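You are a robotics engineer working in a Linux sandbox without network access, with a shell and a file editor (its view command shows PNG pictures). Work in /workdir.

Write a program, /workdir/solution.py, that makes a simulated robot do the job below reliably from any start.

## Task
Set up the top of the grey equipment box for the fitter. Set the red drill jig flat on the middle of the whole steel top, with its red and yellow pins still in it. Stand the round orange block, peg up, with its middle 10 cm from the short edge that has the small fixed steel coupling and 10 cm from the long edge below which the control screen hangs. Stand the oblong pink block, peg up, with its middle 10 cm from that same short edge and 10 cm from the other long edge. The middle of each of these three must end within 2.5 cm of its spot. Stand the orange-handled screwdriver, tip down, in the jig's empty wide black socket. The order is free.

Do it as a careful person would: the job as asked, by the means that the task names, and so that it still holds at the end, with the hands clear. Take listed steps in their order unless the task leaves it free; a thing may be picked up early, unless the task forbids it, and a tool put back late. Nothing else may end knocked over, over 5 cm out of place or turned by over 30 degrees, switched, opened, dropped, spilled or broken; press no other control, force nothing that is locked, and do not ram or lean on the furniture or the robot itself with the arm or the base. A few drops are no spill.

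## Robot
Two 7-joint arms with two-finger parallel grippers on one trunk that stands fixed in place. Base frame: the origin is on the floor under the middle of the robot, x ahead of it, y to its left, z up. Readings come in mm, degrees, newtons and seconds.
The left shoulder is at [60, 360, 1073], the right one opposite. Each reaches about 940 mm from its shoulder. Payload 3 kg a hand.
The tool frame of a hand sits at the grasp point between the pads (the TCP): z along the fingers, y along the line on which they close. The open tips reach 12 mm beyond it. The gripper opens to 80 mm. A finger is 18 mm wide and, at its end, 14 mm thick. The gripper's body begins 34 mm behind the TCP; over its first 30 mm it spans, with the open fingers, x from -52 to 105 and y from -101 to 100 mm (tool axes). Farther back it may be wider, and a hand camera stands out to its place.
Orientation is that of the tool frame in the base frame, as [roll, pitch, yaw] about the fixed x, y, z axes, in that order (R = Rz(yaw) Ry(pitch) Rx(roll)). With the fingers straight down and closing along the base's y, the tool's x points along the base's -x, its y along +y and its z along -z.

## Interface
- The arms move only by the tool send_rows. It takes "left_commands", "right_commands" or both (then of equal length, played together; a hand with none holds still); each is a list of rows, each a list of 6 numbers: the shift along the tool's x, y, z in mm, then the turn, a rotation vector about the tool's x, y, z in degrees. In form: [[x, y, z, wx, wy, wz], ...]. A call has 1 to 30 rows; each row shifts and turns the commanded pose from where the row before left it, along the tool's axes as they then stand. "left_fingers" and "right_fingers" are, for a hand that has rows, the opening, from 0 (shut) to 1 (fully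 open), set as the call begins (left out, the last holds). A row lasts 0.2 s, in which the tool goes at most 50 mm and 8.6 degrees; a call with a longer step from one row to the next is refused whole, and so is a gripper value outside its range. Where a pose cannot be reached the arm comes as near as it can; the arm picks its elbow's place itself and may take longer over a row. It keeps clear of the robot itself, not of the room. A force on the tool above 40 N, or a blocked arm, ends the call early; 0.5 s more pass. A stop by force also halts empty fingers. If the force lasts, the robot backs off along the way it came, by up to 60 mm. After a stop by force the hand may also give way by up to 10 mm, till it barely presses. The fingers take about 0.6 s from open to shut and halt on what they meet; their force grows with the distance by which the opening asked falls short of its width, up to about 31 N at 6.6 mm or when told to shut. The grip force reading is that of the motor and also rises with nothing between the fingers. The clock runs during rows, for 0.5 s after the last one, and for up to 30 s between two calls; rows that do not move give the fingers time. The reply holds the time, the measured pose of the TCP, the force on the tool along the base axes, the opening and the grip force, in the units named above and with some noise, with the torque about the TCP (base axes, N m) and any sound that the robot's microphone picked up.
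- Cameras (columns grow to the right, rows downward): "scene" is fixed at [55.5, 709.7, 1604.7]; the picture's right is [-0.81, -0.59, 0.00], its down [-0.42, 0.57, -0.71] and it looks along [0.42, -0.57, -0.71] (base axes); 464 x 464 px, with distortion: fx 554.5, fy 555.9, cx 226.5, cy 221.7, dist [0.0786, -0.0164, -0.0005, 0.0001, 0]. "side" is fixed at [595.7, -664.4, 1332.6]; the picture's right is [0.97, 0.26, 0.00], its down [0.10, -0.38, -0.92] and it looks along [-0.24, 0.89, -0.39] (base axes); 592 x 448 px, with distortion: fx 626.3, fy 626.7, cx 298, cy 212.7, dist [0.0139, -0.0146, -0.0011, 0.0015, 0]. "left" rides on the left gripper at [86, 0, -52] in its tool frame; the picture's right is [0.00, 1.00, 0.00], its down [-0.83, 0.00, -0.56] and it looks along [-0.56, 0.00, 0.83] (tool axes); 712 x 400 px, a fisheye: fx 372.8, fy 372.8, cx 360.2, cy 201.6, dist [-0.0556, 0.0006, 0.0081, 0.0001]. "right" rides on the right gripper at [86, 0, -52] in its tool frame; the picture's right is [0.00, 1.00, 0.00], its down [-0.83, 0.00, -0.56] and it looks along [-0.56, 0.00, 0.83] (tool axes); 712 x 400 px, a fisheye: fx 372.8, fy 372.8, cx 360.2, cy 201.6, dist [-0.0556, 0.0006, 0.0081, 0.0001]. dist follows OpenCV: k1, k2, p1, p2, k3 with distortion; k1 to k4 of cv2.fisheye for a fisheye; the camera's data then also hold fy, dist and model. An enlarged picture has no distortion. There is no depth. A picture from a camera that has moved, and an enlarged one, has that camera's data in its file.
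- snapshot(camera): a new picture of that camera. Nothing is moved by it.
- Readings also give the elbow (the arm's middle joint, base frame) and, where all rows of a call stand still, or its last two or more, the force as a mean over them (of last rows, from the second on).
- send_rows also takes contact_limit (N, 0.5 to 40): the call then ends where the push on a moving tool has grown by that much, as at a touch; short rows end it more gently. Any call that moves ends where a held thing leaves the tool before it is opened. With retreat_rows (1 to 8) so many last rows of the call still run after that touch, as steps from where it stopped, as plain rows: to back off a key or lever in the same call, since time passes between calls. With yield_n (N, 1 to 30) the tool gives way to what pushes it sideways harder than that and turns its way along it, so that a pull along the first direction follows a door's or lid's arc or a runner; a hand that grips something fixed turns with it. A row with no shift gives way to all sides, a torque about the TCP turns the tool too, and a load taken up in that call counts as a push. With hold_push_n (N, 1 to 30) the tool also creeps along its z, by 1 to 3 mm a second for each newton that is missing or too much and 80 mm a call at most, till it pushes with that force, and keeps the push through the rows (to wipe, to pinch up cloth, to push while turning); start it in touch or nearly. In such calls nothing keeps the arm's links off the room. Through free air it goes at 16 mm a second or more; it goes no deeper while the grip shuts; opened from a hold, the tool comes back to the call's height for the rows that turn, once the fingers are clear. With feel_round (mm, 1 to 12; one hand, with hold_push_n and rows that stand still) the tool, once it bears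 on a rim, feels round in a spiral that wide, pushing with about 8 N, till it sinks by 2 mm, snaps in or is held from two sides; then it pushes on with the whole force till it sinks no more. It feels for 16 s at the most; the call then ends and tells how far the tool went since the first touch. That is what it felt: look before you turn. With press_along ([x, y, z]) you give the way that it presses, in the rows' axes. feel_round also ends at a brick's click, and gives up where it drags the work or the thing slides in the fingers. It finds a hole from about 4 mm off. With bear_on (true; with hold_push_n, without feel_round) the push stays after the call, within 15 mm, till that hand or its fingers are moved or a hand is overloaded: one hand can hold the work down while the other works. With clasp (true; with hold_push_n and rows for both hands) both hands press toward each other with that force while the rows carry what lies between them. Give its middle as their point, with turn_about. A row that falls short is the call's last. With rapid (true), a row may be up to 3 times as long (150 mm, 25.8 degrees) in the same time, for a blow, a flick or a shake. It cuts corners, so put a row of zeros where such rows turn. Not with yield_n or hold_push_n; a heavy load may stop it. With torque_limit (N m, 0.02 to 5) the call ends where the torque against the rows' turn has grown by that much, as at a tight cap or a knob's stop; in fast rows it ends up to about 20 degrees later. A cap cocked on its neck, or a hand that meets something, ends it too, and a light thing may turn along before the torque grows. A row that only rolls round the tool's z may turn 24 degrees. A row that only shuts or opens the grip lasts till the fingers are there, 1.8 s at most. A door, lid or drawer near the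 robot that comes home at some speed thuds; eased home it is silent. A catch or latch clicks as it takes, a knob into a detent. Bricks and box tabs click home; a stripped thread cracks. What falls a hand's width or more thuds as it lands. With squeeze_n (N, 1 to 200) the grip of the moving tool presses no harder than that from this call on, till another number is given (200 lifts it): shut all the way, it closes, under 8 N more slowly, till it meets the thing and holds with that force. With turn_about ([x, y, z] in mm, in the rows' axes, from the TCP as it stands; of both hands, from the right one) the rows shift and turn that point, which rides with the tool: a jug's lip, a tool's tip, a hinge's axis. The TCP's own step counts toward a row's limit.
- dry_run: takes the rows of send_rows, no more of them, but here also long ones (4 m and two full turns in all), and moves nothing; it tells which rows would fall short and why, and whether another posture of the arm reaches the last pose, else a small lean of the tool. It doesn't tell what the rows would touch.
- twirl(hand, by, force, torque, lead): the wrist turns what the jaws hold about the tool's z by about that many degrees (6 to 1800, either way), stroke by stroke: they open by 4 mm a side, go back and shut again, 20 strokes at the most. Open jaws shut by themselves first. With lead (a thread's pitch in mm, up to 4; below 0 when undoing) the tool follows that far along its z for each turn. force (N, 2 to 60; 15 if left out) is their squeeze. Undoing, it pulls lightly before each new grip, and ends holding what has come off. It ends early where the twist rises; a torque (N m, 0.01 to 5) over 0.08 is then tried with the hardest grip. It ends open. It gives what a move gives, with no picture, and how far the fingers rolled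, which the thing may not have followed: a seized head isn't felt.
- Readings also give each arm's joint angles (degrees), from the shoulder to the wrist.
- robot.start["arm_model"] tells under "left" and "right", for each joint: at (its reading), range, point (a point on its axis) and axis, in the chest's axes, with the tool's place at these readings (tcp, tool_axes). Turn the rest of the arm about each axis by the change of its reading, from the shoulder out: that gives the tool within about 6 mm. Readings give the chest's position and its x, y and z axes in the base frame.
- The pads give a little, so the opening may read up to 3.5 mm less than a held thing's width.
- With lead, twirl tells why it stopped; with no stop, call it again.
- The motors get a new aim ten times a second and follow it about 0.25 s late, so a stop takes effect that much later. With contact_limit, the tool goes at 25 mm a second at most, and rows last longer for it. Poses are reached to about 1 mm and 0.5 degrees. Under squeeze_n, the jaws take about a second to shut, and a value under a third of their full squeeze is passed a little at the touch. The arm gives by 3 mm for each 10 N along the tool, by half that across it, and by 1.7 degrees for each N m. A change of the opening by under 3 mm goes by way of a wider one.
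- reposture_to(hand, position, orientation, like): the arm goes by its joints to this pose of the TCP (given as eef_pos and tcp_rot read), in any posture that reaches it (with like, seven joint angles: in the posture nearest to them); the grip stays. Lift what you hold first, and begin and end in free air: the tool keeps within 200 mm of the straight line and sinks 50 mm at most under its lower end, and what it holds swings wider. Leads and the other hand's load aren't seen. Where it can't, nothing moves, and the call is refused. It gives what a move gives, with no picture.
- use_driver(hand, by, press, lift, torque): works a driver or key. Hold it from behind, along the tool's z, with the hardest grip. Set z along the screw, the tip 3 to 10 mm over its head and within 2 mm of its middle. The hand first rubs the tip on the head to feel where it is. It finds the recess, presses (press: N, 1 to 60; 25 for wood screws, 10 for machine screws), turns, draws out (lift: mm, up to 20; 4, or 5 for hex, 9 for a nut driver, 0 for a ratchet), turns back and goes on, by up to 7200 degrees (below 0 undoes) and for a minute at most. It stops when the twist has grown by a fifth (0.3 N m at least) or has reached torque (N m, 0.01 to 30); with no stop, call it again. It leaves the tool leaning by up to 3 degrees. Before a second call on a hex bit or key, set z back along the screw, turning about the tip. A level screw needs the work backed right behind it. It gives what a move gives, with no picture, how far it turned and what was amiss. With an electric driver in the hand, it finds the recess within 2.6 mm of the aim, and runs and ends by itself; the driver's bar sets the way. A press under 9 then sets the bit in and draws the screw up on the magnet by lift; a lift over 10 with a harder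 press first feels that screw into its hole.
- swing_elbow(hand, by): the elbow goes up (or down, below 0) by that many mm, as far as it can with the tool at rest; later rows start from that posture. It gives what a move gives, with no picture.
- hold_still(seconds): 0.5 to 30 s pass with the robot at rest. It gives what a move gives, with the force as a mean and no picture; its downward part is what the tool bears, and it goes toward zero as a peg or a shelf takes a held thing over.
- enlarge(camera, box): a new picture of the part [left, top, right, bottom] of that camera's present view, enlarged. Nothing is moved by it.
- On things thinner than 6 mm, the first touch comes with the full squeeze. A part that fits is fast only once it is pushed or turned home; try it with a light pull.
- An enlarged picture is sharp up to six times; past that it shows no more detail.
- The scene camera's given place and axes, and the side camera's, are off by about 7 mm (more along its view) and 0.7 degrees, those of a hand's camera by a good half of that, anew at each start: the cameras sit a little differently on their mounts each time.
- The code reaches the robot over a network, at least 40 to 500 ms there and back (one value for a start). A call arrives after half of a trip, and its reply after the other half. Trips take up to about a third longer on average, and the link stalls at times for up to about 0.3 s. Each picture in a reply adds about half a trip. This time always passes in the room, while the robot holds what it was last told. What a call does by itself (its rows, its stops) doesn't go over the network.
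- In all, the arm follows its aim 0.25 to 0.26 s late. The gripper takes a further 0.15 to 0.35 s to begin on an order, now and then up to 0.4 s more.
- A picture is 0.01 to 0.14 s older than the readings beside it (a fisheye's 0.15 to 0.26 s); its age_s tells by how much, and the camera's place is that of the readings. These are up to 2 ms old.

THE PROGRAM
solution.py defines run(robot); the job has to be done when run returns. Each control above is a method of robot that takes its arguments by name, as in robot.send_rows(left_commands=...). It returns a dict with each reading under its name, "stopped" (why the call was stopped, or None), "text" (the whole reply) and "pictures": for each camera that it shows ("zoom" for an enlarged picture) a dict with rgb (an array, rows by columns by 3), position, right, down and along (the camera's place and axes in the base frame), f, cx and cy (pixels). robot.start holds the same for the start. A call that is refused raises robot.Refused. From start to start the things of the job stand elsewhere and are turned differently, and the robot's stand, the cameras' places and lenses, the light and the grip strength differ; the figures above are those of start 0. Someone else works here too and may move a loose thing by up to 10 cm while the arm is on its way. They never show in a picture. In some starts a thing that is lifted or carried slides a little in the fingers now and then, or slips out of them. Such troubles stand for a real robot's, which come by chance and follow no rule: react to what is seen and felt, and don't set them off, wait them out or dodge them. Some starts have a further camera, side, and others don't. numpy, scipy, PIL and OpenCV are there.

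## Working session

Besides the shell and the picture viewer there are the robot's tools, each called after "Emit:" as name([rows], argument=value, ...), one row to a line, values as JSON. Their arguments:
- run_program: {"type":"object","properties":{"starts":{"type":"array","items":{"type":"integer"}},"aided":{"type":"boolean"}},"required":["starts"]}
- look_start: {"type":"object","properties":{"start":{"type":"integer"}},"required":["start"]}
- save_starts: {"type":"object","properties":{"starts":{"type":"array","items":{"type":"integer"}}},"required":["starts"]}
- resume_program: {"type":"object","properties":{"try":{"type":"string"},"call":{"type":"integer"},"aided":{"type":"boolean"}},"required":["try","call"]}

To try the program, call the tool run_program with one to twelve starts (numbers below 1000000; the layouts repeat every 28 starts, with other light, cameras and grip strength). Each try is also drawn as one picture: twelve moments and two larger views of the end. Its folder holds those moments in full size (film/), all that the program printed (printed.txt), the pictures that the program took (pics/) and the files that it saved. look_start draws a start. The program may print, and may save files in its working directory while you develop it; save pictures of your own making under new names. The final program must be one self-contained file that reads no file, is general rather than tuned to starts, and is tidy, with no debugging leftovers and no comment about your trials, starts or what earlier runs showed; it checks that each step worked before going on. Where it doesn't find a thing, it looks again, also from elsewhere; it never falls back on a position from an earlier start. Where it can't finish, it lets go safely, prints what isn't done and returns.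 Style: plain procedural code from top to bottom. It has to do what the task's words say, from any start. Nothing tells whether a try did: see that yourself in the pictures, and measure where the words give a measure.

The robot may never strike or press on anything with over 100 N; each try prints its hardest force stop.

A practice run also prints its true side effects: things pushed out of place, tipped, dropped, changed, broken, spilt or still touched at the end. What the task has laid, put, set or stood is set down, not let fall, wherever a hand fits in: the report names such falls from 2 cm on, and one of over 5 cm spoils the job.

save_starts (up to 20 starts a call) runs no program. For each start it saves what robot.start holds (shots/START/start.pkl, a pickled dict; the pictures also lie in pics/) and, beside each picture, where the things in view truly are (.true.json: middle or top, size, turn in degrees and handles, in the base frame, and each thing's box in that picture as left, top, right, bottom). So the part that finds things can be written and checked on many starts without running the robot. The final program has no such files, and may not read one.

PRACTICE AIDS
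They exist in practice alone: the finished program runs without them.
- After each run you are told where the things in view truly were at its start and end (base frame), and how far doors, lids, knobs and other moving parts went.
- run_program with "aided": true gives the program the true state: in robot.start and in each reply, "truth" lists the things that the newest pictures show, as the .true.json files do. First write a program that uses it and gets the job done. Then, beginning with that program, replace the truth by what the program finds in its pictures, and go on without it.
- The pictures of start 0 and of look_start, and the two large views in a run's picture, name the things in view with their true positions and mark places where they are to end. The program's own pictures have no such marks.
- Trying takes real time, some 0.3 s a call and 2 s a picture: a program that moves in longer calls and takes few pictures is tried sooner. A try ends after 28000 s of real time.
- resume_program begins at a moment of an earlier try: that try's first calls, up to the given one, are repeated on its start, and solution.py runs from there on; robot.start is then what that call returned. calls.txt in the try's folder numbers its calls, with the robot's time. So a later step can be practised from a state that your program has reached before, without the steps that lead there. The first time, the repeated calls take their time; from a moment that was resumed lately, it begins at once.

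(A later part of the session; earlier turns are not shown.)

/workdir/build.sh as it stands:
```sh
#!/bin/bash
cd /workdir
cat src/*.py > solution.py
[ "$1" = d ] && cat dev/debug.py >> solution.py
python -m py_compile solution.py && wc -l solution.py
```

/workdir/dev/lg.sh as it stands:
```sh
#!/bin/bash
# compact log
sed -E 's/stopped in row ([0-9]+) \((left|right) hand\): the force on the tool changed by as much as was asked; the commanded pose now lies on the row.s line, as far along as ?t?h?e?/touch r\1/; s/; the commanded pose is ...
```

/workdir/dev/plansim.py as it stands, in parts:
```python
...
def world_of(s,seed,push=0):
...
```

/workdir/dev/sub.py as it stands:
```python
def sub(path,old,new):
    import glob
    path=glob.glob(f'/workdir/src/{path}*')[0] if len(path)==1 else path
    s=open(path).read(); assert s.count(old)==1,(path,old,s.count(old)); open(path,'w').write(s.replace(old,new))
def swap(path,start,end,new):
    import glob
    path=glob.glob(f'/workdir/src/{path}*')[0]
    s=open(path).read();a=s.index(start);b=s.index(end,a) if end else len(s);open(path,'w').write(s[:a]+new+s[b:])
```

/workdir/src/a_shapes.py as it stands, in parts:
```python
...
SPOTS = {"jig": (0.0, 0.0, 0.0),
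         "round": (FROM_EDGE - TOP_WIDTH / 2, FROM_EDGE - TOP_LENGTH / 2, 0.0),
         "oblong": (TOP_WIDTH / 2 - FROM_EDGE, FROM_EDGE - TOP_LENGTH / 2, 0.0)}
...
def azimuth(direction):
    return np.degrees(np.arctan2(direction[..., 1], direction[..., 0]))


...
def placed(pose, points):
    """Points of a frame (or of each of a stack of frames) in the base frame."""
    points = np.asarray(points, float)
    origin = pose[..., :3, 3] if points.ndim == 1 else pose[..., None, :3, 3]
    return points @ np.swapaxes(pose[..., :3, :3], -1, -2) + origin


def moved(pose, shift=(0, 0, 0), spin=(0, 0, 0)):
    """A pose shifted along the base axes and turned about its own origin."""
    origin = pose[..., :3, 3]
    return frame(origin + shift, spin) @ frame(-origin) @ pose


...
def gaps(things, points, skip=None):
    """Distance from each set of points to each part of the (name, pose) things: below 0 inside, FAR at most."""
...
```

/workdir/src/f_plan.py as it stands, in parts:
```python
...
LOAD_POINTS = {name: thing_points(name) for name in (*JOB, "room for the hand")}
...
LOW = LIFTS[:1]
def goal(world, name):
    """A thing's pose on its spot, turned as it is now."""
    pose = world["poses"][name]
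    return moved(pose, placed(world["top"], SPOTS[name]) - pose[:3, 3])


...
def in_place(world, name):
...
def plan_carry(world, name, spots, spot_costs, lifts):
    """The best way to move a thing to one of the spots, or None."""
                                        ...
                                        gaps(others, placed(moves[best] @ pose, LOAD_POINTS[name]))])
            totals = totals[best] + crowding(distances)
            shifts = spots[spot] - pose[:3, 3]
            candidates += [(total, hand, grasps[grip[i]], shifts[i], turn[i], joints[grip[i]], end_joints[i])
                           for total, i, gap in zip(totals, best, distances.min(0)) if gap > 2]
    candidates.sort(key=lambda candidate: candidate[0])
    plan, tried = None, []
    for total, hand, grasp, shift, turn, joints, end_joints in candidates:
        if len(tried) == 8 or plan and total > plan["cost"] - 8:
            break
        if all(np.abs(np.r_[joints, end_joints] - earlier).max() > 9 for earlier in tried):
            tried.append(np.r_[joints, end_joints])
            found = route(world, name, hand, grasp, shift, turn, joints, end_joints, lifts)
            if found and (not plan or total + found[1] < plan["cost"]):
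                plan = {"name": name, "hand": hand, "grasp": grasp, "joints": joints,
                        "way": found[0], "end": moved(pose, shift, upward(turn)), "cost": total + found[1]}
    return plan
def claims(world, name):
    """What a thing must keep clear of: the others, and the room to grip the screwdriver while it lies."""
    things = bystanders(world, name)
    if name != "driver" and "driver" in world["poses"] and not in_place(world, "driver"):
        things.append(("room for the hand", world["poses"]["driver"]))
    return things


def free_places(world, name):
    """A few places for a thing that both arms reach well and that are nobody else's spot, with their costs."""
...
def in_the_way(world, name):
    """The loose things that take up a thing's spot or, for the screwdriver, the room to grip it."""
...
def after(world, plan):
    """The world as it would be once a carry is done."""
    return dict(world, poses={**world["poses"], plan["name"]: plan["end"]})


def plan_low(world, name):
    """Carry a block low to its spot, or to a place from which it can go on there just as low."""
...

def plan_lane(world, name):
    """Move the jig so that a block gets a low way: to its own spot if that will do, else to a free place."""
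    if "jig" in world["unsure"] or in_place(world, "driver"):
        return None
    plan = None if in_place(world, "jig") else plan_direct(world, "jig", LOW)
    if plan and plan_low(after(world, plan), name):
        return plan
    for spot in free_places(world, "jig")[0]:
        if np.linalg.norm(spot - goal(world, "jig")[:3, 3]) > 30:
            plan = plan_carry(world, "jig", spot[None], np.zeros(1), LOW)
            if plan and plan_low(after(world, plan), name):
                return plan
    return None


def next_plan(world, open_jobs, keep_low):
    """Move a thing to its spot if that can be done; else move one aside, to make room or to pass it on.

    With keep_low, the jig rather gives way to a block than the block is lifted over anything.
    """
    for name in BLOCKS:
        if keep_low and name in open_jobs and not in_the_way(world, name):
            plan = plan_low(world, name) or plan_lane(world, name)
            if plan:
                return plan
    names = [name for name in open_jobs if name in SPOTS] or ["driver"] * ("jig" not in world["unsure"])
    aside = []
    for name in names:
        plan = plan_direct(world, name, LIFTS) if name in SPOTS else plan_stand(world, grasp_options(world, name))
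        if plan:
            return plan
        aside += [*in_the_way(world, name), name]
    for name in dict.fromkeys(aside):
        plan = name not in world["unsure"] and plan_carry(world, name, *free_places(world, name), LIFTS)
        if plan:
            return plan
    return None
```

```bash
cd /workdir; cat /tmp/new_plans.txt; export OMP_NUM_THREADS=1 OPENBLAS_NUM_THREADS=1; nohup python dev/plansim.py "[0,2,5,7,11,17,18,20,21,22,23,26]" 4 1 > /tmp/push_plans.txt 2>&1 &
```

```text
(20, 2000) rouL9c18 jigL9(109,-10)c24 oblL9(-35,-167)c38 oblR9c13 jigL9c24 standl 43s
(20, 2001) rouL9c18 jigL9(-31,90)c25 oblL9(-18,-165)/pacc36 oblR9c13 jigL9c22 standl 36s
(20, 2002) rouL9c18 jigL9(-32,88)c25 oblL9(-16,-166)/pacc36 oblR9c13 jigL9c22 standl 40s
(20, 2003) rouL9c18 jigL9(-30,90)c25 oblL9(-33,-165)c35 oblR9c13 jigL9c22 standl 43s
(20, 2004) rouL9c18 jigL9(111,-29)c24 oblL9(-33,-164)c36 oblR9c13 jigL9c24 standl 41s
(20, 2005) rouL9c18 jigL9(112,-10)c24 oblL9(-35,-165)/pacc38 oblR9c13 jigL9c24 standl 44s
(20, 2006) rouL9c18 jigL9c24 jigL9(100,-60)c24 oblL9(-56,-146)c39 oblR9c17 jigL9c24 standl 77s
(20, 2007) rouL9c18 jigL9c24 jigL9(100,-60)c24 oblL9(-54,-145)c39 oblR9c22 jigL9c24 standl 77s
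(20, 2008) rouL9c18 jigL9(-32,88)c26 oblL9(-15,-146)c35 oblR9c13 jigL9c22 standl 43s
(20, 2009) rouL9c18 jigL9(-30,88)c25 oblL9(-17,-165)c35 oblR9c13 jigL9c22 standl 35s
(18, 1800) rouL9c18 jigL9(-11,49)c22 oblL9(-16,-166)c36 oblR9c14 jigL9c21 standl 20s
(18, 1801) rouL9c18 jigL9(-12,49)c22 oblL9(-18,-165)c33 oblR9c13 jigL9c21 standl 22s
(18, 1802) rouL9c18 jigL9(-10,48)c22 oblL9(-14,-165)c36 oblR9c13 jigL9c21 standl 19s
(18, 1803) rouL9c18 jigL9(-10,51)c22 oblL9(-16,-164)c37 oblR9c14 jigL9c21 standl 22s
(18, 1804) rouL9c18 jigL9(-9,49)c22 oblL9(-18,-165)c33 oblR9c13 jigL9c21 standl 18s
(18, 1805) rouL9c18 jigL9(-9,49)c22 oblL9(-11,-163)c36 oblR9c13 jigL9c21 standl 16s
(23, 2300) rouL9c18 jigL9(-28,91)c28 oblL9(-51,-144)c55 oblR9c21 jigL9c22 standl 26s
(23, 2301) rouL9c18 jigL9(-30,93)c28 oblL9(-54,-142)c56 oblR9c21 jigL9c22 standl 31s
(23, 2302) rouL9c18 jigL9(-30,90)c27 oblL9(-55,-143)c58 oblR9c26 jigL9c22 standl 28s
(23, 2303) rouL9c18 jigL9(-32,90)c28 oblL9(-56,-146)c57 oblR9c27 jigL9c22 standl 30s
(23, 2304) rouL9c18 jigL9(-32,90)c27 oblL9(-56,-146)c57 oblR9c27 jigL9c22 standl 30s
(23, 2305) rouL9c18 jigL9(-29,90)c27 oblL9(-54,-145)c58 oblR9c26 jigL9c22 standl 35s
(0, 0) rouL9c18 jigR9c22 oblR9/pacc27 standl 13s
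(1, 100) rouL9c21 jigL9c22 oblL9c15 standl 11s
(2, 200) rouR9c20 jigL9c22 oblL9c31 standl 14s
(3, 300) rouR9c26 jigL9c22 oblL9c19 standl 12s
(4, 400) rouL9c22 jigL9c22 oblL9c15 standl 12s
(5, 500) rouL9c22 jigL9c22 oblL9c33 standl 13s
(6, 600) rouL9c23 jigL9c22 oblL9c15 standl 11s
(7, 700) rouR9c27 jigL9c22 oblL9c15 standr 11s
(8, 800) rouL9c21 jigL9c22 oblL9/pacc16 standl 11s
(9, 900) rouL9c22 jigL9c22 oblL9/pacc17 standl 12s
(10, 1000) rouR9c20 jigL9c22 oblL9c20 standr 11s
(11, 1100) rouR9c29 jigL9c22 oblL9c15 standr 10s
(12, 1200) rouL9c27 jigL9c22 oblL9c15 standr 10s
(13, 1300) rouL9c30 jigL9c22 oblL9c15 standr 11s
(14, 1400) rouR9c21 jigL9c22 oblL9c16 standr 10s
(15, 1500) rouL9c28 jigL9c22 oblL9c16 standr 8s
(16, 1600) rouL9c22 jigL9c22 oblL9c15 standl 13s
(17, 1700) rouR9c19 jigL9c22 oblL9(148,54)c38 oblR9c13 standl 13s
(18, 1800) rouL9c18 jigL9(-11,49)c22 oblL9(-16,-166)c36 oblR9c14 jigL9c21 standl 18s
(19, 1900) rouL9c21 jigL9c22 oblL9c15 standl 11s
(20, 2000) rouL9c18 jigL9(109,-10)c24 oblL9(-35,-167)c38 oblR9c13 jigL9c24 standl 38s
(21, 2100) rouR9c29 jigL9c22 oblR9c29 standl 12s
(22, 2200) rouR9c25 jigL9c22 oblL9c20 standl 11s
(23, 2300) rouL9c18 jigL9(-28,91)c28 oblL9(-51,-144)c55 oblR9c21 jigL9c22 standl 27s
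(24, 2400) rouL9c23 jigL9c22 oblL9c15 standl 10s
(25, 2500) rouR9c25 jigL9c22 oblL9c15 standl 10s
(26, 2600) rouR9c21 jigL9c22 oblL9c31 standl 11s
(27, 2700) rouL9c25 jigL9c22 oblL9c15 standl 9s
```

```bash
sleep 560; cat /tmp/push_plans.txt
```

```text
(0, 0) jigR9(29,10)c22 oblR9/pacc28 rouL35/jigc34 driL9(-138,6)c12 jigR9c21 standl 157s
(0, 1) rouL9c18 oblL9c33 jigR9c22 standl 6s
(0, 2) rouL9c18 jigR9(30,71)c21 oblR9c27 driL9(-142,14)c13 jigR9c21 standl 26s
(0, 3) rouL9c18 oblL9c31 jigR9c22 standl 6s
(2, 200) jigL9c22 oblL9c31 rouR35/jigc36 standr 145s
(2, 201) jigL9c22 oblL9c31 rouR35/jigc36 standr 134s
(2, 202) rouR9c20 oblL9c32 jigL9c22 standl 5s
(2, 203) rouR9c21 jigL9c21 oblL9c31 standl 11s
(5, 500) rouL9c22 jigL9c21 oblL9c33 standl 12s
(5, 501) rouL9c22 jigL9c22 oblL9c32 standl 12s
(5, 502) rouL9c23 jigL9(29,10)c22 oblL9c34 driR9(-151,52)c13 jigL9c21 standl 12s
(5, 503) rouL9c21 jigL9c22 oblL9c32 standr 9s
(7, 700) rouR9c27 jigL9c22 oblL9c15 standr 9s
(7, 701) rouR9c29 jigL9(31,9)c22 oblL9c16 driR9(-136,4)c13 jigL9c21 standr 12s
(7, 702) jigL9c22 oblL9c15 rouR35/jigc43 standr 168s
(7, 703) rouR9c27 jigL9c22 oblL9c15 standl 10s
(11, 1100) rouR9c29 jigL9(149,-8)c21 oblL9c18 driR9(-154,4)c13 jigL9c22 standr 54s
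(11, 1101) rouR9c25 jigL9c22 oblL9c15 standr 12s
(11, 1102) jigR9c22 oblL9c15 rouR35/jigc45 standr 189s
(11, 1103) rouR9c29 jigL9c22 oblL9c15 standl 12s
(17, 1700) rouR9c19 jigL9c22 oblL9(148,74)c36 oblR9c14 standl 15s
```

```bash
cd /workdir; pkill -f plansim; cat > /tmp/ed.py <<'E'
exec(open('dev/sub.py').read())
swap('f','def plan_lane(','def next_plan(','''def plan_lane(world, name, thing):
    """Move a thing that bars a block's low way: to its own spot if that will do, else to a free place."""
    rest = {bystander: pose for bystander, pose in world["poses"].items() if bystander != thing}
    if thing in world["unsure"] or in_place(world, "driver") or not plan_low(dict(world, poses=rest), name):
        return None
    spots = list(free_places(world, thing)[0])
    if thing in SPOTS:
        home = goal(world, thing)[:3, 3]
        spots = [spot for spot in spots if np.linalg.norm(spot - home) > 30]
        if not in_place(world, thing) and not in_the_way(world, thing):
            spots.insert(0, home)
    for spot in spots:
        plan = plan_carry(world, thing, spot[None], np.zeros(1), LOW)
        if plan and plan_low(after(world, plan), name):
            return plan
    return None


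''')
sub('f','plan_low(world, name) or plan_lane(world, name)','plan_low(world, name) or plan_lane(world, name, "jig") or plan_lane(world, name, "driver")')
sub('f','With keep_low, the jig rather gives way to a block than the block is lifted over anything.','With keep_low, the jig and the screwdriver give way to a block, so that it need not be lifted over them.')
E
python /tmp/ed.py; cat > /tmp/t.py <<'E'
exec(open('dev/plansim.py').read().split("if __name__")[0])
W=world_of(20,2006);W['poses']['round']=goal(W,'round');inv=np.linalg.inv(W['top'])
print({n:placed(inv,p[:3,3]) for n,p in W['poses'].items()})
_r=route
def route(world,name,hand,grasp,shift,turn,*a):
    f=_r(world,name,hand,grasp,shift,turn,*a)
    if name=='oblong':L.append(f"{hand[0]}{round(float(azimuth(grasp[:3,1]))-90)}/{round(np.degrees(np.arcsin(-grasp[2,0])))}>{placed(inv,world['poses'][name][:3,3]+shift)[:2].round()}{turn}:{f and round(f[1])}")
    return f
for k,s in enumerate(free_places(W,'jig')[0]):
    L=[]
    p=plan_carry(W,'jig',s[None],np.zeros(1),LOW);print(placed(inv,s),bool(p))
    if p:
        W2=after(W,p);q=plan_low(W2,'oblong');print('  ',bool(q),placed(inv,free_places(W2,'oblong')[0])[:,:2].round().astype(int).tolist(),'\n    ',*L[-8:])
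E
export OMP_NUM_THREADS=1 OPENBLAS_NUM_THREADS=1; python /tmp/t.py
```

```text
{'jig': array([108.62,  48.55,   0.  ]), 'round': array([-125., -244.,    0.]), 'oblong': array([164.5 , 273.95,   0.  ]), 'driver': array([-152.48,  -24.58,   13.  ]), 'packs': array([-12.68, 264.24,   0.  ]), 'coupling': array([  -6.1 , -305.55,    0.  ])}
[-11.38 -51.45   0.  ] True
   False [[-16, -206], [-156, -146], [44, -206], [-156, 114], [104, -206], [144, -86], [-116, 154], [144, -146]] 
     l2/10>[-156. -146.]-30:None l2/10>[-156. -146.]0:None l-178/-10>[-156. -146.]0:None l-178/-10>[-156. -146.]-30:None l2/20>[  44. -206.]0:None l2/10>[-156. -146.]-90:None l2/20>[-156. -146.]0:None l2/20>[-156. -146.]-30:None
[-11.38   8.55   0.  ] True
   False [[-36, -166], [24, -166], [-96, -146], [-156, -146], [4, -226], [84, -166], [-156, 134], [64, -226]] 
     l2/10>[  24. -166.]-30:None l-178/-10>[ -36. -166.]30:None l-178/-10>[ -36. -166.]60:None l-178/-10>[  24. -166.]-30:None l2/10>[ -36. -166.]-60:None l-178/-10>[ -36. -166.]90:None l-178/-10>[ -36. -166.]0:None l2/10>[ -36. -166.]0:None
[ 28.62 -91.45   0.  ] True
   False [[-136, -146], [-156, 114], [-116, 154], [64, -246], [-56, 154], [124, -246], [4, 154], [184, -86]] 
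     l2/10>[-136. -146.]-30:None l-178/-10>[-136. -146.]-30:None l2/10>[-136. -146.]-90:None l2/10>[-136. -146.]30:None l2/10>[-136. -146.]0:None l2/20>[-136. -146.]-30:None l-178/-10>[-136. -146.]0:None l-178/-10>[-136. -146.]30:None
[ 48.62 -31.45   0.  ] True
   False [[-16, -186], [-136, -146], [44, -186], [-156, 114], [104, -186], [-116, 154], [64, -246], [124, -246]] 
     l2/10>[ -16. -186.]0:None l-178/-10>[ -16. -186.]0:None l2/10>[-136. -146.]-30:None l-178/-10>[-136. -146.]-30:None l2/20>[ -16. -186.]0:None l2/10>[-136. -146.]-90:None l2/10>[-136. -146.]30:None l2/10>[-136. -146.]0:None
[-11.38  68.55   0.  ] True
   False [[-36, -166], [-96, -146], [24, -166], [-156, -146], [4, -226], [84, -166], [-156, 114], [64, -226]] 
     l2/10>[ -36. -166.]0:None l2/10>[  24. -166.]0:None l2/10>[ -36. -166.]-90:None l2/10>[  24. -166.]-30:None l2/10>[  24. -166.]30:None l-178/-10>[ -36. -166.]0:None l2/10>[  24. -166.]-60:None l-178/-10>[ -36. -166.]30:None
[48.62 28.55  0.  ] True
   False [[-36, -166], [-96, -146], [24, -166], [-156, -146], [4, -226], [84, -166], [-156, 114], [64, -226]] 
     l2/10>[ -36. -166.]0:None l2/10>[  24. -166.]0:None l2/10>[ -36. -166.]-90:None l2/10>[  24. -166.]30:None l2/10>[  24. -166.]-30:None l-178/-10>[ -36. -166.]0:None l2/10>[  24. -166.]-60:None l-178/-10>[ -36. -166.]30:None
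[ 88.62 -71.45   0.  ] True
   False [[-76, -146], [-136, -146], [4, -226], [-156, 114], [64, -226], [-116, 154], [124, -226], [-56, 154]] 
     r-58/10>[ 125. -244.]30:None r-238/0>[ 125. -244.]30:None r-238/10>[ 125. -244.]-60:None r-238/10>[ 125. -244.]-30:None r-238/-10>[ 125. -244.]30:None r-58/0>[ 125. -244.]30:None r-238/-10>[ 125. -244.]0:None r-238/0>[ 125. -244.]0:None
[ -11.38 -131.45    0.  ] True
   False [[-136, 134], [-176, -146], [144, -126], [-176, 94], [-76, 154], [84, -266], [144, -246], [164, -66]] 
     l2/10>[-176. -146.]0:None l2/10>[-176. -146.]-30:None l2/10>[-176. -146.]-60:None l-178/-10>[-176. -146.]0:None l-178/-10>[-176. -146.]-30:None l2/10>[-176. -146.]-90:None l2/20>[-176. -146.]0:None l2/20>[-176. -146.]-30:None
```

```bash
cd /workdir; cat > /tmp/ed.py <<'E'
exec(open('dev/sub.py').read())
sub('f','len(tried) == 8 or','len(tried) == 16 or')
E
python /tmp/ed.py; export OMP_NUM_THREADS=1 OPENBLAS_NUM_THREADS=1; (python dev/plansim.py "[20,23]" 10;  python dev/plansim.py "[0,2,7,11,17,18,20,21,23]" 4 1) > /tmp/new_plans.txt 2>&1; cat /tmp/new_plans.txt
```

```text
Still running in the background as job /tmp/bash_jobs.1000/c48e5022291b (pid 10582).
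```

```bash
sleep 300; cat /tmp/new_plans.txt
```

```text
(20, 2000) rouL9c18 jigL9(89,-70)c24 oblL9(-75,-147)c44 oblR9c35 jigL9c24 standl 65s
(20, 2001) rouL9c18 jigL9(-31,90)c25 oblL9(-18,-165)/pacc36 oblR9c13 jigL9c22 standl 51s
(20, 2002) rouL9c18 jigL9(-32,88)c25 oblL9(-16,-166)/pacc36 oblR9c13 jigL9c22 standl 52s
(20, 2003) rouL9c18 jigL9(-30,90)c25 oblL9(-33,-165)c35 oblR9c13 jigL9c22 standl 51s
(20, 2004) rouL9c18 jigL9(-9,71)c24 oblL9(-33,-164)c46 oblR9c13 jigL9c21 standl 45s
(20, 2005) rouL9c18 jigL9(-8,70)c24 oblL9(-35,-165)/pacc48 oblR9c13 jigL9c21 standl 42s
(20, 2006) rouL9c18 jigL9(-11,69)c24 oblL9(-36,-166)c47 oblR9c13 jigL9c21 standl 43s
(20, 2007) rouL9c18 jigL9(-10,71)c24 oblL9(-34,-165)c46 oblR9c13 jigL9c21 standl 44s
(20, 2008) rouL9c18 jigL9(-32,88)c26 oblL9(-15,-146)c35 oblR9c13 jigL9c22 standl 49s
(20, 2009) rouL9c18 jigL9(-30,88)c25 oblL9(-17,-165)c35 oblR9c13 jigL9c22 standl 44s
(23, 2300) rouL9c18 jigL9(-28,91)c28 oblL9(-51,-144)c55 oblR9c21 jigL9c22 standl 39s
(23, 2301) rouL9c18 jigL9(-30,93)c28 oblL9(-54,-142)c56 oblR9c21 jigL9c22 standl 47s
(23, 2302) rouL9c18 jigL9(-30,90)c27 oblL9(-55,-143)c58 oblR9c26 jigL9c22 standl 45s
(23, 2303) rouL9c18 jigL9(-32,90)c28 oblL9(-56,-146)c57 oblR9c27 jigL9c22 standl 44s
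(23, 2304) rouL9c18 jigL9(-32,90)c27 oblL9(-56,-146)c57 oblR9c27 jigL9c22 standl 45s
(23, 2305) rouL9c18 jigL9(-29,90)c27 oblL9(-54,-145)c58 oblR9c26 jigL9c22 standl 46s
(23, 2306) rouL9c18 jigL9(-30,88)c28 oblL9(-56,-148)c56 oblR9c27 jigL9c22 standl 48s
(23, 2307) rouL9c18 jigL9(-31,92)c28 oblL9(-55,-146)c57 oblR9c26 jigL9c22 standl 57s
(23, 2308) rouL9c18 jigL9(-33,89)c26 oblL9(-56,-144)c57 oblR9c27 jigL9c22 standl 47s
(23, 2309) rouL9c18 jigL9(-29,92)c27 oblL9(-54,-142)c57 oblR9c21 jigL9c22 standl 48s
(0, 0) driL9(-138,6)c9 rouL9c19 jigR9c22 oblR9/pacc27 standl 41s
(0, 1) rouL9c18 oblL9c33 jigR9c22 standl 6s
(0, 2) rouL9c18 jigR9(30,71)c21 oblR9c27 driL9(-142,14)c13 jigR9c21 standl 44s
(0, 3) rouL9c18 oblL9c31 jigR9c22 standl 6s
(2, 200) driR9(-153,-3)c9 rouR9c21 jigL9c22 oblL9c31 standl 50s
(2, 201) driR9(-153,18)c9 rouR9c21 jigL9c22 oblL9c31 standr 40s
(2, 202) rouR9c20 oblL9c32 jigL9c22 standl 6s
(2, 203) rouR9c21 jigL9c21 oblL9c31 standl 20s
(7, 700) rouR9c27 jigL9c22 oblL9c15 standr 21s
(7, 701) rouR9c29 jigL9(31,9)c22 oblL9c16 driR9(-136,4)c13 jigL9c21 standr 22s
(7, 702) driR9(-146,-42)c9 rouR9c27 jigL9c22 oblL9c15 standl 64s
(7, 703) rouR9c27 jigL9c22 oblL9c15 standl 17s
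(11, 1100) rouR9c29 jigL9(149,-8)c21 oblL9c18 driR9(-154,4)c13 jigL9c22 standr 92s
(11, 1101) rouR9c25 jigL9c22 oblL9c15 standr 19s
(11, 1102) driR9(-153,-20)c9 rouR9c29 jigR9c22 oblL9c15 standr 46s
(11, 1103) rouR9c29 jigL9c22 oblL9c15 standl 17s
(17, 1700) rouR9c19 jigL9c22 oblL9(148,74)c36 oblR9c14 standl 20s
(17, 1701) driL9(-140,-37)c9 rouR9c19 jigL9c22 oblL9(147,74)c37 oblR9c14 standl 67s
(17, 1702) rouR9c20 jigL9(30,-50)c22 oblL9(146,114)c39 oblR9c16 driL9(-146,-24)c12 jigL9c21 standr 43s
(17, 1703) rouR9c19 jigL9c21 oblL9(126,135)c40 oblR9c15 standl 21s
(18, 1800) rouL9c18 oblL9(-16,-166)c38 oblR9c13 jigL9c21 standl 8s
(18, 1801) driL9(-140,-46)c9 rouL9c18 jigL9(-32,69)c26 oblL9(-18,-165)c34 oblR9c13 jigL9c22 standl 67s
(18, 1802) rouL9c18 jigL9(-30,68)c24 oblL9(-14,-185)c35 oblR9c13 jigL9c22 standl 33s
(18, 1803) rouL9c18 jigL9(-50,31)c22 oblL9(-16,-164)c33 oblR9c13 jigL9c21 standl 22s
(20, 2000) rouL9c18 jigL9(91,-73)c24 oblL9(-55,-147)c41 oblR9c31 jigL9c24 standl 66s
(20, 2001) rouL9c17 jigL9(-31,-10)c24 oblL9(2,-225)/pacc65 oblR9c17 jigL9c21 standl 31s
(20, 2002) rouL9c17 jigL9(-32,-12)c24 oblL9(4,-226)/pacc64 oblR9c17 jigL9c21 standl 26s
(20, 2003) rouL9c17 jigL9(-30,90)c25 oblL9(-33,-165)c35 oblR9c13 jigL9c22 standl 57s
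(21, 2100) rouR9c30 oblR51/jigc55 driL9(-137,37)c12 jigL9c22 standl 129s
(21, 2101) jigL9(60,-20)c22 rouR9c29 jigL9c21 oblR9c29 standl 55s
(21, 2102) jigL9(52,44)c21 rouR9c29 jigL9c21 oblR9c29 standl 38s
(21, 2103) rouR9c29 jigL9(29,70)c21 oblR9c30 driL9(-134,-125)c12 jigL9c21 standl 27s
(23, 2300) driL9(-143,-44)c9 rouL9c18 jigL9(112,-29)c25 oblL9(-51,-144)c57 oblR9c21 jigL9c25 standl 79s
(23, 2301) rouL9c18 jigL9(-39,93)c28 oblL9(-34,-162)c56 oblR9c20 jigL9c22 standl 49s
(23, 2302) rouL9c18 jigL9c24 jigL9(-20,100)c24 oblL9(-35,-163)c59 oblR9c20 jigL9c22 standl 80s
(23, 2303) rouL9c19 driL9(-150,3)c11 jigL9(108,-70)c26 oblL9(-36,-166)c57 oblR9c33 jigL9c25 standl 115s
```

```bash
cd /workdir; ./build.sh d
```

```text
1584 solution.py
```

Emit:
run_program(starts=[415,387,412,410], aided=true)

```text
start 415: the program ran to its end; ended at 547 s after 297 calls; force stops 0; side effects: none; picture: runs/044_start415/film.png
truly, at the start (base frame, mm): drill jig middle [862.0, 140.0, 887.0], turned 0.0 degrees; equipment box top top [752.0, 40.0, 866.0], turned 0.0 degrees; round locating nest middle [578.0, 360.0, 907.0], turned 0.0 degrees; oblong locating nest middle [917.0, 365.0, 907.0], turned 1.0 degrees; torque driver middle [602.0, 90.0, 879.0], turned 0.0 degrees; jig's bush socket top [862.0, 205.0, 867.0], turned 0.0 degrees; sealed kit pack middle [743.0, 355.0, 906.0], turned 1.0 degrees; sealed kit pack middle [741.0, 355.0, 879.0], turned 0.0 degrees; coupling dust cap middle [748.0, -215.0, 909.0], turned 0.0 degrees; pendant stop button middle [509.0, -30.0, 803.0], slid to 0.0 (shut 0.0, open 5.0); yellow locating pin middle [862.0, 140.0, 911.0], turned 0.0 degrees
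truly, at the end (base frame, mm): drill jig middle [753.0, 92.0, 887.0], turned -1.0 degrees; equipment box top top [752.0, 40.0, 866.0], turned 0.0 degrees; round locating nest middle [629.0, -153.0, 907.0], turned 0.0 degrees; oblong locating nest middle [879.0, -152.0, 907.0], turned -29.0 degrees; torque driver middle [755.0, 162.0, 951.0], turned 8.0 degrees; jig's bush socket top [753.0, 157.0, 867.0], turned -1.0 degrees
truly, parts that move: pendant stop button slides from 0 (shut) to 5 (open) mm: 0 at the start, 0 to 0 on the way, 0 at the end; pendant power switch turns from 0 (shut) to 90 (open) degrees: 90 at the start, 90 to 90 on the way, 90 at the end; equipment box isolator turns from 0 (shut) to 90 (open) degrees: 90 at the start, 90 to 90 on the way, 90 at the end; antenna turns from 0 (shut) to 180 (open) degrees: 0 at the start, 0 to 0 on the way, 0 at the end; emergency stop button slides from 0 (shut) to 6 (open) mm: 0 at the start, 0 to 0 on the way, 0 at the end; equipment box door turns from 0 (shut) to 110 (open) degrees: 0 at the start, 0 to 0 on the way, 0 at the end
Done: all four things are in their places.

start 387: the program ran to its end; ended at 508 s after 268 calls; force stops 0; side effects: none; picture: runs/044_start387/film.png
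truly, at the start (base frame, mm): drill jig middle [862.0, 140.0, 887.0], turned 0.0 degrees; equipment box top top [752.0, 40.0, 866.0], turned 0.0 degrees; round locating nest middle [578.0, 360.0, 907.0], turned 0.0 degrees; oblong locating nest middle [917.0, 365.0, 907.0], turned 1.0 degrees; torque driver middle [602.0, 90.0, 879.0], turned 0.0 degrees; jig's bush socket top [862.0, 205.0, 867.0], turned 0.0 degrees; coupling dust cap middle [748.0, -215.0, 909.0], turned 0.0 degrees; sealed kit pack middle [743.0, 355.0, 906.0], turned 1.0 degrees; pendant power switch middle [509.0, 150.0, 795.0], turned to 90.0 degrees (shut 0.0, open 90.0); sealed kit pack middle [741.0, 355.0, 879.0], turned 0.0 degrees; red locating pin middle [862.0, 75.0, 919.0], turned 0.0 degrees; pendant stop button middle [509.0, -30.0, 803.0], slid to 0.0 (shut 0.0, open 5.0); yellow locating pin middle [862.0, 140.0, 911.0], turned 0.0 degrees
truly, at the end (base frame, mm): drill jig middle [753.0, 91.0, 887.0], turned 0.0 degrees; equipment box top top [752.0, 40.0, 866.0], turned 0.0 degrees; round locating nest middle [626.0, -154.0, 907.0], turned 0.0 degrees; oblong locating nest middle [877.0, -153.0, 907.0], turned 1.0 degrees; torque driver middle [751.0, 150.0, 951.0], turned 1.0 degrees; jig's bush socket top [753.0, 156.0, 867.0], turned 0.0 degrees
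truly, parts that move: pendant power switch turns from 0 (shut) to 90 (open) degrees: 90 at the start, 90 to 90 on the way, 90 at the end; pendant stop button slides from 0 (shut) to 5 (open) mm: 0 at the start, 0 to 0 on the way, 0 at the end; equipment box isolator turns from 0 (shut) to 90 (open) degrees: 90 at the start, 90 to 90 on the way, 90 at the end; antenna turns from 0 (shut) to 180 (open) degrees: 0 at the start, 0 to 0 on the way, 0 at the end; emergency stop button slides from 0 (shut) to 6 (open) mm: 0 at the start, 0 to 0 on the way, 0 at the end; equipment box door turns from 0 (shut) to 110 (open) degrees: 0 at the start, 0 to 0 on the way, 0 at the end
Done: all four things are in their places.

start 412: the program ran to its end; ended at 413 s after 252 calls; force stops 0; side effects: none; picture: runs/044_start412/film.png
truly, at the start (base frame, mm): drill jig middle [821.0, 140.0, 887.0], turned 0.0 degrees; equipment box top top [711.0, 40.0, 866.0], turned 0.0 degrees; round locating nest middle [537.0, 360.0, 907.0], turned 0.0 degrees; oblong locating nest middle [876.0, 365.0, 907.0], turned 1.0 degrees; torque driver middle [561.0, 90.0, 879.0], turned 0.0 degrees; jig's bush socket top [821.0, 205.0, 867.0], turned 0.0 degrees; coupling dust cap middle [707.0, -215.0, 909.0], turned 0.0 degrees; red locating pin middle [821.0, 75.0, 919.0], turned 0.0 degrees; sealed kit pack middle [702.0, 355.0, 906.0], turned 1.0 degrees; sealed kit pack middle [700.0, 355.0, 879.0], turned 0.0 degrees; yellow locating pin middle [821.0, 140.0, 911.0], turned 0.0 degrees; pendant power switch middle [468.0, 150.0, 795.0], turned to 90.0 degrees (shut 0.0, open 90.0); pendant stop button middle [468.0, -30.0, 803.0], slid to 0.0 (shut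 0.0, open 5.0)
truly, at the end (base frame, mm): drill jig middle [710.0, 92.0, 887.0], turned 0.0 degrees; equipment box top top [711.0, 40.0, 866.0], turned 0.0 degrees; round locating nest middle [586.0, -155.0, 907.0], turned 0.0 degrees; oblong locating nest middle [837.0, -153.0, 907.0], turned 7.0 degrees; torque driver middle [712.0, 158.0, 951.0], turned 0.0 degrees; jig's bush socket top [710.0, 157.0, 867.0], turned 0.0 degrees
truly, parts that move: pendant power switch turns from 0 (shut) to 90 (open) degrees: 90 at the start, 90 to 90 on the way, 90 at the end; pendant stop button slides from 0 (shut) to 5 (open) mm: 0 at the start, 0 to 0 on the way, 0 at the end; antenna turns from 0 (shut) to 180 (open) degrees: 0 at the start, 0 to 0 on the way, 0 at the end; emergency stop button slides from 0 (shut) to 6 (open) mm: 0 at the start, 0 to 0 on the way, 0 at the end
Done: all four things are in their places.

start 410: the program ran to its end; ended at 455 s after 224 calls; force stops 0; side effects: none; picture: runs/044_start410/film.png
truly, at the start (base frame, mm): drill jig middle [799.0, 140.0, 887.0], turned 0.0 degrees; equipment box top top [689.0, 40.0, 866.0], turned 0.0 degrees; round locating nest middle [515.0, 360.0, 907.0], turned 0.0 degrees; oblong locating nest middle [854.0, 365.0, 907.0], turned 1.0 degrees; torque driver middle [539.0, 90.0, 879.0], turned 0.0 degrees; jig's bush socket top [799.0, 205.0, 867.0], turned 0.0 degrees; coupling dust cap middle [685.0, -215.0, 909.0], turned 0.0 degrees; sealed kit pack middle [680.0, 355.0, 906.0], turned 1.0 degrees; sealed kit pack middle [678.0, 355.0, 879.0], turned 0.0 degrees; red locating pin middle [799.0, 75.0, 919.0], turned 0.0 degrees; yellow locating pin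 middle [799.0, 140.0, 911.0], turned 0.0 degrees; pendant stop button middle [446.0, -30.0, 803.0], slid to 0.0 (shut 0.0, open 5.0)
truly, at the end (base frame, mm): drill jig middle [689.0, 91.0, 887.0], turned 1.0 degrees; equipment box top top [689.0, 40.0, 866.0], turned 0.0 degrees; round locating nest middle [566.0, -154.0, 907.0], turned 0.0 degrees; oblong locating nest middle [815.0, -153.0, 907.0], turned -29.0 degrees; torque driver middle [690.0, 154.0, 951.0], turned 0.0 degrees; jig's bush socket top [688.0, 156.0, 867.0], turned 1.0 degrees
truly, parts that move: pendant stop button slides from 0 (shut) to 5 (open) mm: 0 at the start, 0 to 0 on the way, 0 at the end; pendant power switch turns from 0 (shut) to 90 (open) degrees: 90 at the start, 90 to 90 on the way, 90 at the end; antenna turns from 0 (shut) to 180 (open) degrees: 0 at the start, 0 to 0 on the way, 0 at the end; emergency stop button slides from 0 (shut) to 6 (open) mm: 0 at the start, 0 to 0 on the way, 0 at the end; blue reset button slides from 0 (shut) to 3 (open) mm: -0 at the start, -0 to -0 on the way, -0 at the end; equipment box isolator turns from 0 (shut) to 90 (open) degrees: 90 at the start, 90 to 90 on the way, 90 at the end; equipment box door turns from 0 (shut) to 110 (open) degrees: 0 at the start, 0 to 0 on the way, 0 at the end
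Done: all four things are in their places.
```

```bash
cd /workdir; for s in 415 387 412 410; do echo == $s; dev/lg.sh 044_start$s 170 | grep -E "PLAN|BACK|gave|follow|False|seat|FAIL|stop" | grep -v "follow True" ; done
```

```text
== 415
[54s/127] PLAN round left h8 t0 at[579. 360.1 919.4] c18 lift9 turn-0 to[627.5 -152.5]
[130s/179] stop left touch r8 [628.1 -152.1 918.9] [0.4, 0.7, 0.0] [0.06, -0.02, -0.02] 74.8
[135s/256] PLAN jig left h-45 t20 at[862.1 140.8 910.5] c27 lift9 turn0 to[722.1 180.8]
[195s/295] stop left touch r10 [737.9 170.3 922.2] [1.7, 0.3, -0.5] [0.02, -0.06, 0.0] 20.8
[201s/361] PLAN jig left h-136 t0 at[737.1 171.8 910.7] c21 lift1 turn0 to[752.5 91.5]
[258s/398] stop left touch r4 [752.5 91.9 909.7] [-3.8, 0.4, -0.2] [-0.16, -0.25, 0.0] 26.9
[263s/483] PLAN oblong left h1 t20 at[917.8 365. 919.2] c75 lift35 turn-0 to[697.8 -55. ]
[345s/552] stop left touch r21 [697.2 -56. 918.9] [-0.5, 0.2, -2.4] [-0.02, -0.03, -0.02] 69.9
[350s/561] PLAN oblong right h1 t20 at[703.3 -55.1 915.2] c28 lift9 turn-30 to[883.5 -155.8]
[392s/599] stop right touch r9 [882.8 -154.8 914.4] [0.5, -0.2, -2.8] [0.0, 0.0, -0.02] 69.9
[397s/607] PLAN driver left h-90 t-20 at[603. 66.7 885.2] c18 az-90 lev20 camDN
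[422s/628] stop left touch r13 [602.9 67.1 889.4] [0.0, 0.2, 0.4] [0.0, -0.03, 0.03] 44.0
[428s/634] pick gave up
[428s/637] PLAN driver left h-90 t-20 at[603.2 66.5 885.2] c18 az-90 lev20 camDN
[433s/644] pick gave up
[433s/647] PLAN driver left h-79 t-20 at[646.2 -29.3 885.2] c27 az-79 lev20 camDN
[457s/672] stop left stopped in row 8 (left hand): the held thing left the tool[646.6 -24.4 939.8] [-0.5, 1.4, 0.0] [-0.15, 0.04, 0.0] 0.0
[462s/678] PLAN driver left h-78 t-20 at[648. -30.3 885.2] c27 az-78 lev20 camDN
[509s/737] stop left touch r5 [753.5 160.8 981.6] [-0.3, -0.2, -0.1] [0.0, -0.03, 0.01] 29.2
[518s/752] stop left touch r5 [756.6 160.2 981.6] [-0.1, 0.0, -0.3] [0.01, 0.01, 0.02] 29.2
[527s/769] stop left touch r5 [755.4 164.3 981.8] [0.3, 0.1, -0.1] [-0.05, -0.02, 0.0] 29.2
[533s/774] stop left touch r10 [751.5 163.8 974.5] [-0.1, 0.9, -0.4] [0.03, 0.02, 0.0] 29.2
[533s/774] seat True
== 387
[60s/128] PLAN round left h10 t0 at[578.5 360.4 918.1] c18 lift9 turn0 to[627.3 -152.1]
[142s/182] stop left touch r9 [627.2 -153.8 917.3] [-0.7, -0.1, 0.6] [-0.02, -0.01, 0.02] 74.8
[148s/267] PLAN jig left h-45 t20 at[861.9 141.2 909.2] c27 lift9 turn-0 to[721.9 181.2]
[214s/313] stop left touch r12 [721.2 182.4 910.4] [-0.3, 0.2, -7.3] [-0.02, 0.14, 0.06] 26.8
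[219s/321] PLAN oblong left h1 t20 at[916.8 365.2 917.9] c55 lift9 turn-0 to[696.8 -54.8]
[268s/366] stop left touch r8 [697.4 -56.3 917.7] [-0.4, 0.6, -2.2] [0.0, 0.0, -0.01] 69.8
[273s/374] PLAN oblong right h1 t20 at[706.3 -55. 913.9] c21 lift9 turn-0 to[884.1 -152. ]
[309s/399] stop right touch r5 [748.6 -59.3 924.6] [-1.9, 0.6, 2.1] [-0.15, -0.1, -0.02] 69.7
[310s/401] BACK_OFF oblong [748.8 -58.9 924.5] -> [753.2 -60.1 924.2] 69.7 oblong [6.4 1.3] jig [1.2 0.5] [741.0, -61.0, 907.0]
[312s/402] stop right touch r2 [753.1 -61.1 924.4] [-1.6, 0.7, 1.5] [-0.1, -0.16, -0.01] 69.7
[317s/409] PLAN oblong right h1 t20 at[741.2 -61.7 913.9] c20 lift9 turn0 to[876.1 -152.1]
[341s/428] stop right touch r4 [767.4 -64. 924.9] [0.0, -0.1, 0.9] [-0.03, 0.12, 0.04] 69.6
[342s/429] BACK_OFF oblong [767.6 -63.6 924.8] -> [773.1 -65.6 924.9] 69.7 oblong [4.4 -0.1] jig [1.2 0.5] [770.0, -66.0, 908.0]
[344s/431] stop right touch r3 [773.1 -66.2 924.9] [-0.8, -0.1, -1.3] [-0.03, -0.07, -0.02] 69.7
[349s/438] PLAN oblong right h1 t20 at[770.3 -66. 913.9] c20 lift9 turn-0 to[876.1 -152.1]
[378s/465] stop right touch r8 [876.3 -152.6 913.9] [0.4, 0.4, -2.1] [0.04, -0.05, 0.02] 69.9
[383s/472] PLAN jig left h-45 t0 at[724.2 181.5 909.4] c22 lift9 turn-0 to[752.3 91.9]
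[420s/506] stop left touch r12 [752.2 91.2 910.4] [0.5, 0.3, -7.1] [0.03, 0.04, 0.0] 26.8
[426s/518] PLAN driver left h-90 t-20 at[602.8 66.9 884.3] c18 az-90 lev20 camDN
[491s/594] stop left touch r12 [753.9 160.7 973. ] [-0.1, -0.6, -0.8] [0.0, 0.01, 0.0] 29.4
[491s/594] seat True
== 412
[53s/126] PLAN round left h-5 t0 at[536.2 358.1 918.5] c18 lift9 turn-0 to[584. -154.7]
[89s/144] pick gave up
[89s/145] PLAN round left h-2 t0 at[535.5 358.3 918.5] c18 lift9 turn0 to[584. -154.7]
[133s/181] stop left touch r10 [585.7 -154.7 917.8] [0.2, -0.2, -2.3] [0.02, -0.04, 0.0] 75.7
[138s/268] PLAN jig left h90 t-27 at[820.7 139.9 909.5] c25 lift9 turn0 to[680.6 179.4]
[198s/309] stop left touch r12 [680.3 181.9 909.2] [-1.7, 2.3, -6.5] [-0.03, 0.27, -0.14] 26.8
[202s/317] PLAN oblong left h1 t10 at[875.9 363.4 914.5] c34 lift9 turn0 to[677.4 -77.3]
[246s/356] stop left touch r7 [680.4 -77. 916.5] [0.5, -0.4, -2.7] [0.0, 0.0, -0.01] 69.8
[251s/362] PLAN oblong right h1 t10 at[680.6 -79.1 914.5] c13 lift9 turn0 to[833.4 -153.8]
[263s/371] pick gave up
[263s/372] PLAN oblong right h6 t10 at[733.9 -115.3 914.5] c16 lift9 turn0 to[841.4 -153. ]
[289s/394] stop right touch r9 [844.4 -152.7 913.7] [0.2, 1.0, -0.9] [-0.03, 0.01, -0.04] 69.9
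[294s/400] PLAN jig left h45 t0 at[679.6 180.4 909.8] c22 lift9 turn0 to[708.2 89.7]
[327s/427] stop left touch r14 [709.1 91.1 908.5] [1.0, -1.1, -8.5] [0.0, -0.08, -0.02] 26.7
[331s/438] PLAN driver left h-90 t-20 at[560.6 65.3 884.3] c18 az-90 lev20 camDN
[383s/500] stop left touch r6 [710.2 157.4 984.3] [-0.4, -0.8, -0.6] [-0.04, -0.02, 0.03] 29.4
[391s/515] stop left touch r4 [711.9 157.8 984.2] [0.3, 0.1, 0.8] [0.02, 0.0, -0.02] 29.4
[400s/532] stop left touch r10 [711.9 161.3 977.3] [-0.5, -0.1, -0.3] [0.02, 0.02, -0.01] 29.4
[400s/532] seat True
== 410
[62s/130] PLAN round left h-8 t0 at[515.1 358.4 917.8] c18 lift9 turn-0 to[563.7 -155. ]
[144s/184] stop left touch r9 [564.7 -154. 917.3] [-0.7, 0.0, -1.4] [0.01, -0.01, 0.0] 75.0
[150s/252] PLAN jig left h-135 t0 at[799.2 138.7 909.1] c22 lift9 turn0 to[679.2 138.7]
[216s/299] stop left touch r13 [681.5 137.9 910. ] [-3.0, 1.8, -1.8] [0.19, 0.17, 0.01] 26.9
[222s/308] PLAN oblong left h1 t10 at[853.9 363.6 913.7] c37 lift9 turn-30 to[674. -76.1]
[278s/354] stop left touch r9 [675.6 -76.3 913.2] [0.2, -0.2, -2.6] [0.05, -0.01, -0.01] 70.0
[284s/360] PLAN oblong right h-29 t0 at[676. -77.6 913.8] c13 lift9 turn0 to[813.7 -155. ]
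[326s/393] stop right touch r8 [814.8 -152.9 914.2] [-0.2, -0.5, -2.8] [0.01, 0.01, 0.01] 70.0
[331s/399] PLAN jig left h-45 t0 at[682.9 137.6 909.1] c21 lift9 turn-0 to[688.7 89. ]
[367s/427] stop left touch r12 [690.4 89.5 909.6] [0.7, -1.2, -7.7] [0.09, -0.18, 0.01] 27.0
[372s/439] PLAN driver left h-90 t-20 at[539.3 65.5 883.6] c18 az-90 lev20 camDN
[438s/512] stop left touch r12 [689.7 159.3 975.6] [-0.2, -0.2, -0.1] [0.04, 0.0, -0.02] 29.4
[438s/512] seat True
```

View /workdir/runs/044_start415/film.png

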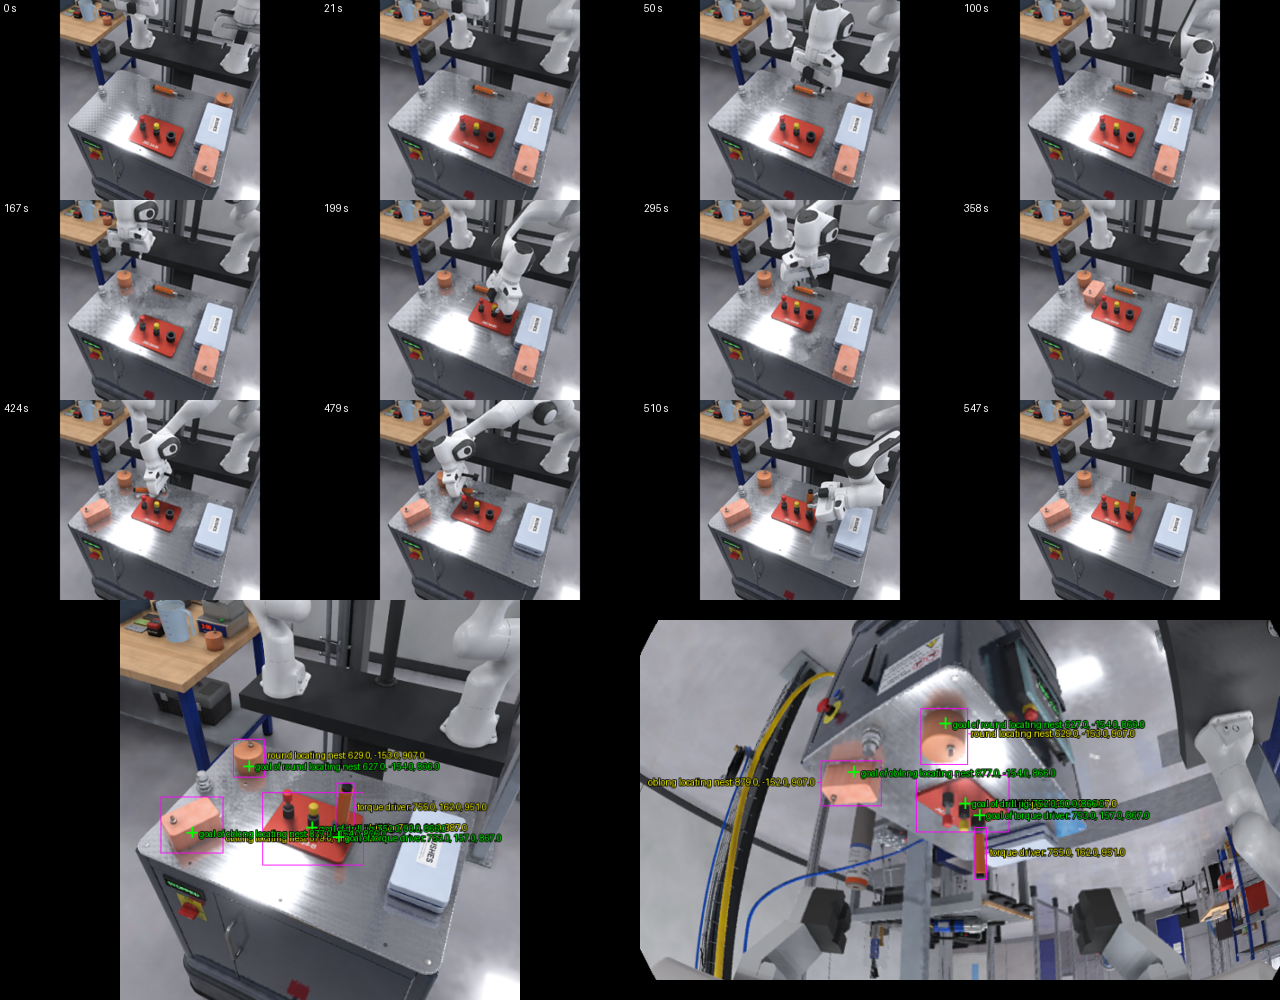

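```bash
cd /workdir; cat > /tmp/t.py <<'E'
exec(open('dev/plansim.py').read().split("if __name__")[0])
def one(j):
    s,x,y=j
    W=world_of(s,s*100+2);W['poses']['round']=goal(W,'round');W['poses']['jig']=moved(goal(W,'jig'),[x,y,0])
    if gaps(claims(W,'jig'),placed(W['poses']['jig'],LOAD_POINTS['jig'])).min()<6:return '  x'
    p=plan_low(W,'oblong');return f"{p['cost']:3.0f}" if p else '  .'
X=range(-50,131,20);Y=range(100,-121,-20)
with Pool(2) as pool:
    R=pool.map(one,[(int(sys.argv[1]),x,y) for y in Y for x in X])
print('    ',*[f'{x:3d}' for x in X])
for i,y in enumerate(Y):print(f'{y:4d}',*R[i*len(X):(i+1)*len(X)])
E
export OMP_NUM_THREADS=1 OPENBLAS_NUM_THREADS=1; time python /tmp/t.py 23;  python /tmp/t.py 20
```

```text
     -50 -30 -10  10  30  50  70  90 110 130
 100  57  58   .   .   .   .   .   .   .   .
  80   x   x   .   .   .   .   .   .   .   .
  60   x   x   .   .   .   .   .   .   .   .
  40   x   x   .   .   .   .   .   .   .   .
  20   x   x   .   .   .   .   .   .   .   .
   0   x   x   .   .   .   .   .  67  66  60
 -20   x   x   .   .   .   .   .  60  59  58
 -40   x   x   .   .   .   .  64  60  58  58
 -60   x   x   .   .   .   .   .  59  58  57
 -80   x   x   .   .   .   .   .   .   .   .
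-100   x   x   .   .   .   .   .   .   .   .
-120   x   x   .   .   .   .   .   .   .   .
     -50 -30 -10  10  30  50  70  90 110 130
 100  36  36  41   .   .   .   .   .   .   .
  80   x  36  46   .   .   .   .   .   .   .
  60   x   x   .   .   .   .   .   .   .   .
  40   x   x   .   .   .   .   .   .   .   .
  20   x   x   .   .   .   .   .   .   .   .
   0   x   x   .   .   .   .   .  40  39  38
 -20   x   x   .   .   .   .   .  40  38  37
 -40   x   x   .   .   .   .  50  42  38  37
 -60   x   x   .   .   .   .   .  42  39  37
 -80   x   x   .   .   .   .   .   .   .  37
-100   x   x   .   .   .   .   .   .   .   .
-120   x   x   .   .   .   .   .   .   .   .
real	3m8.923s
user	5m48.046s
sys	0m17.394s
```

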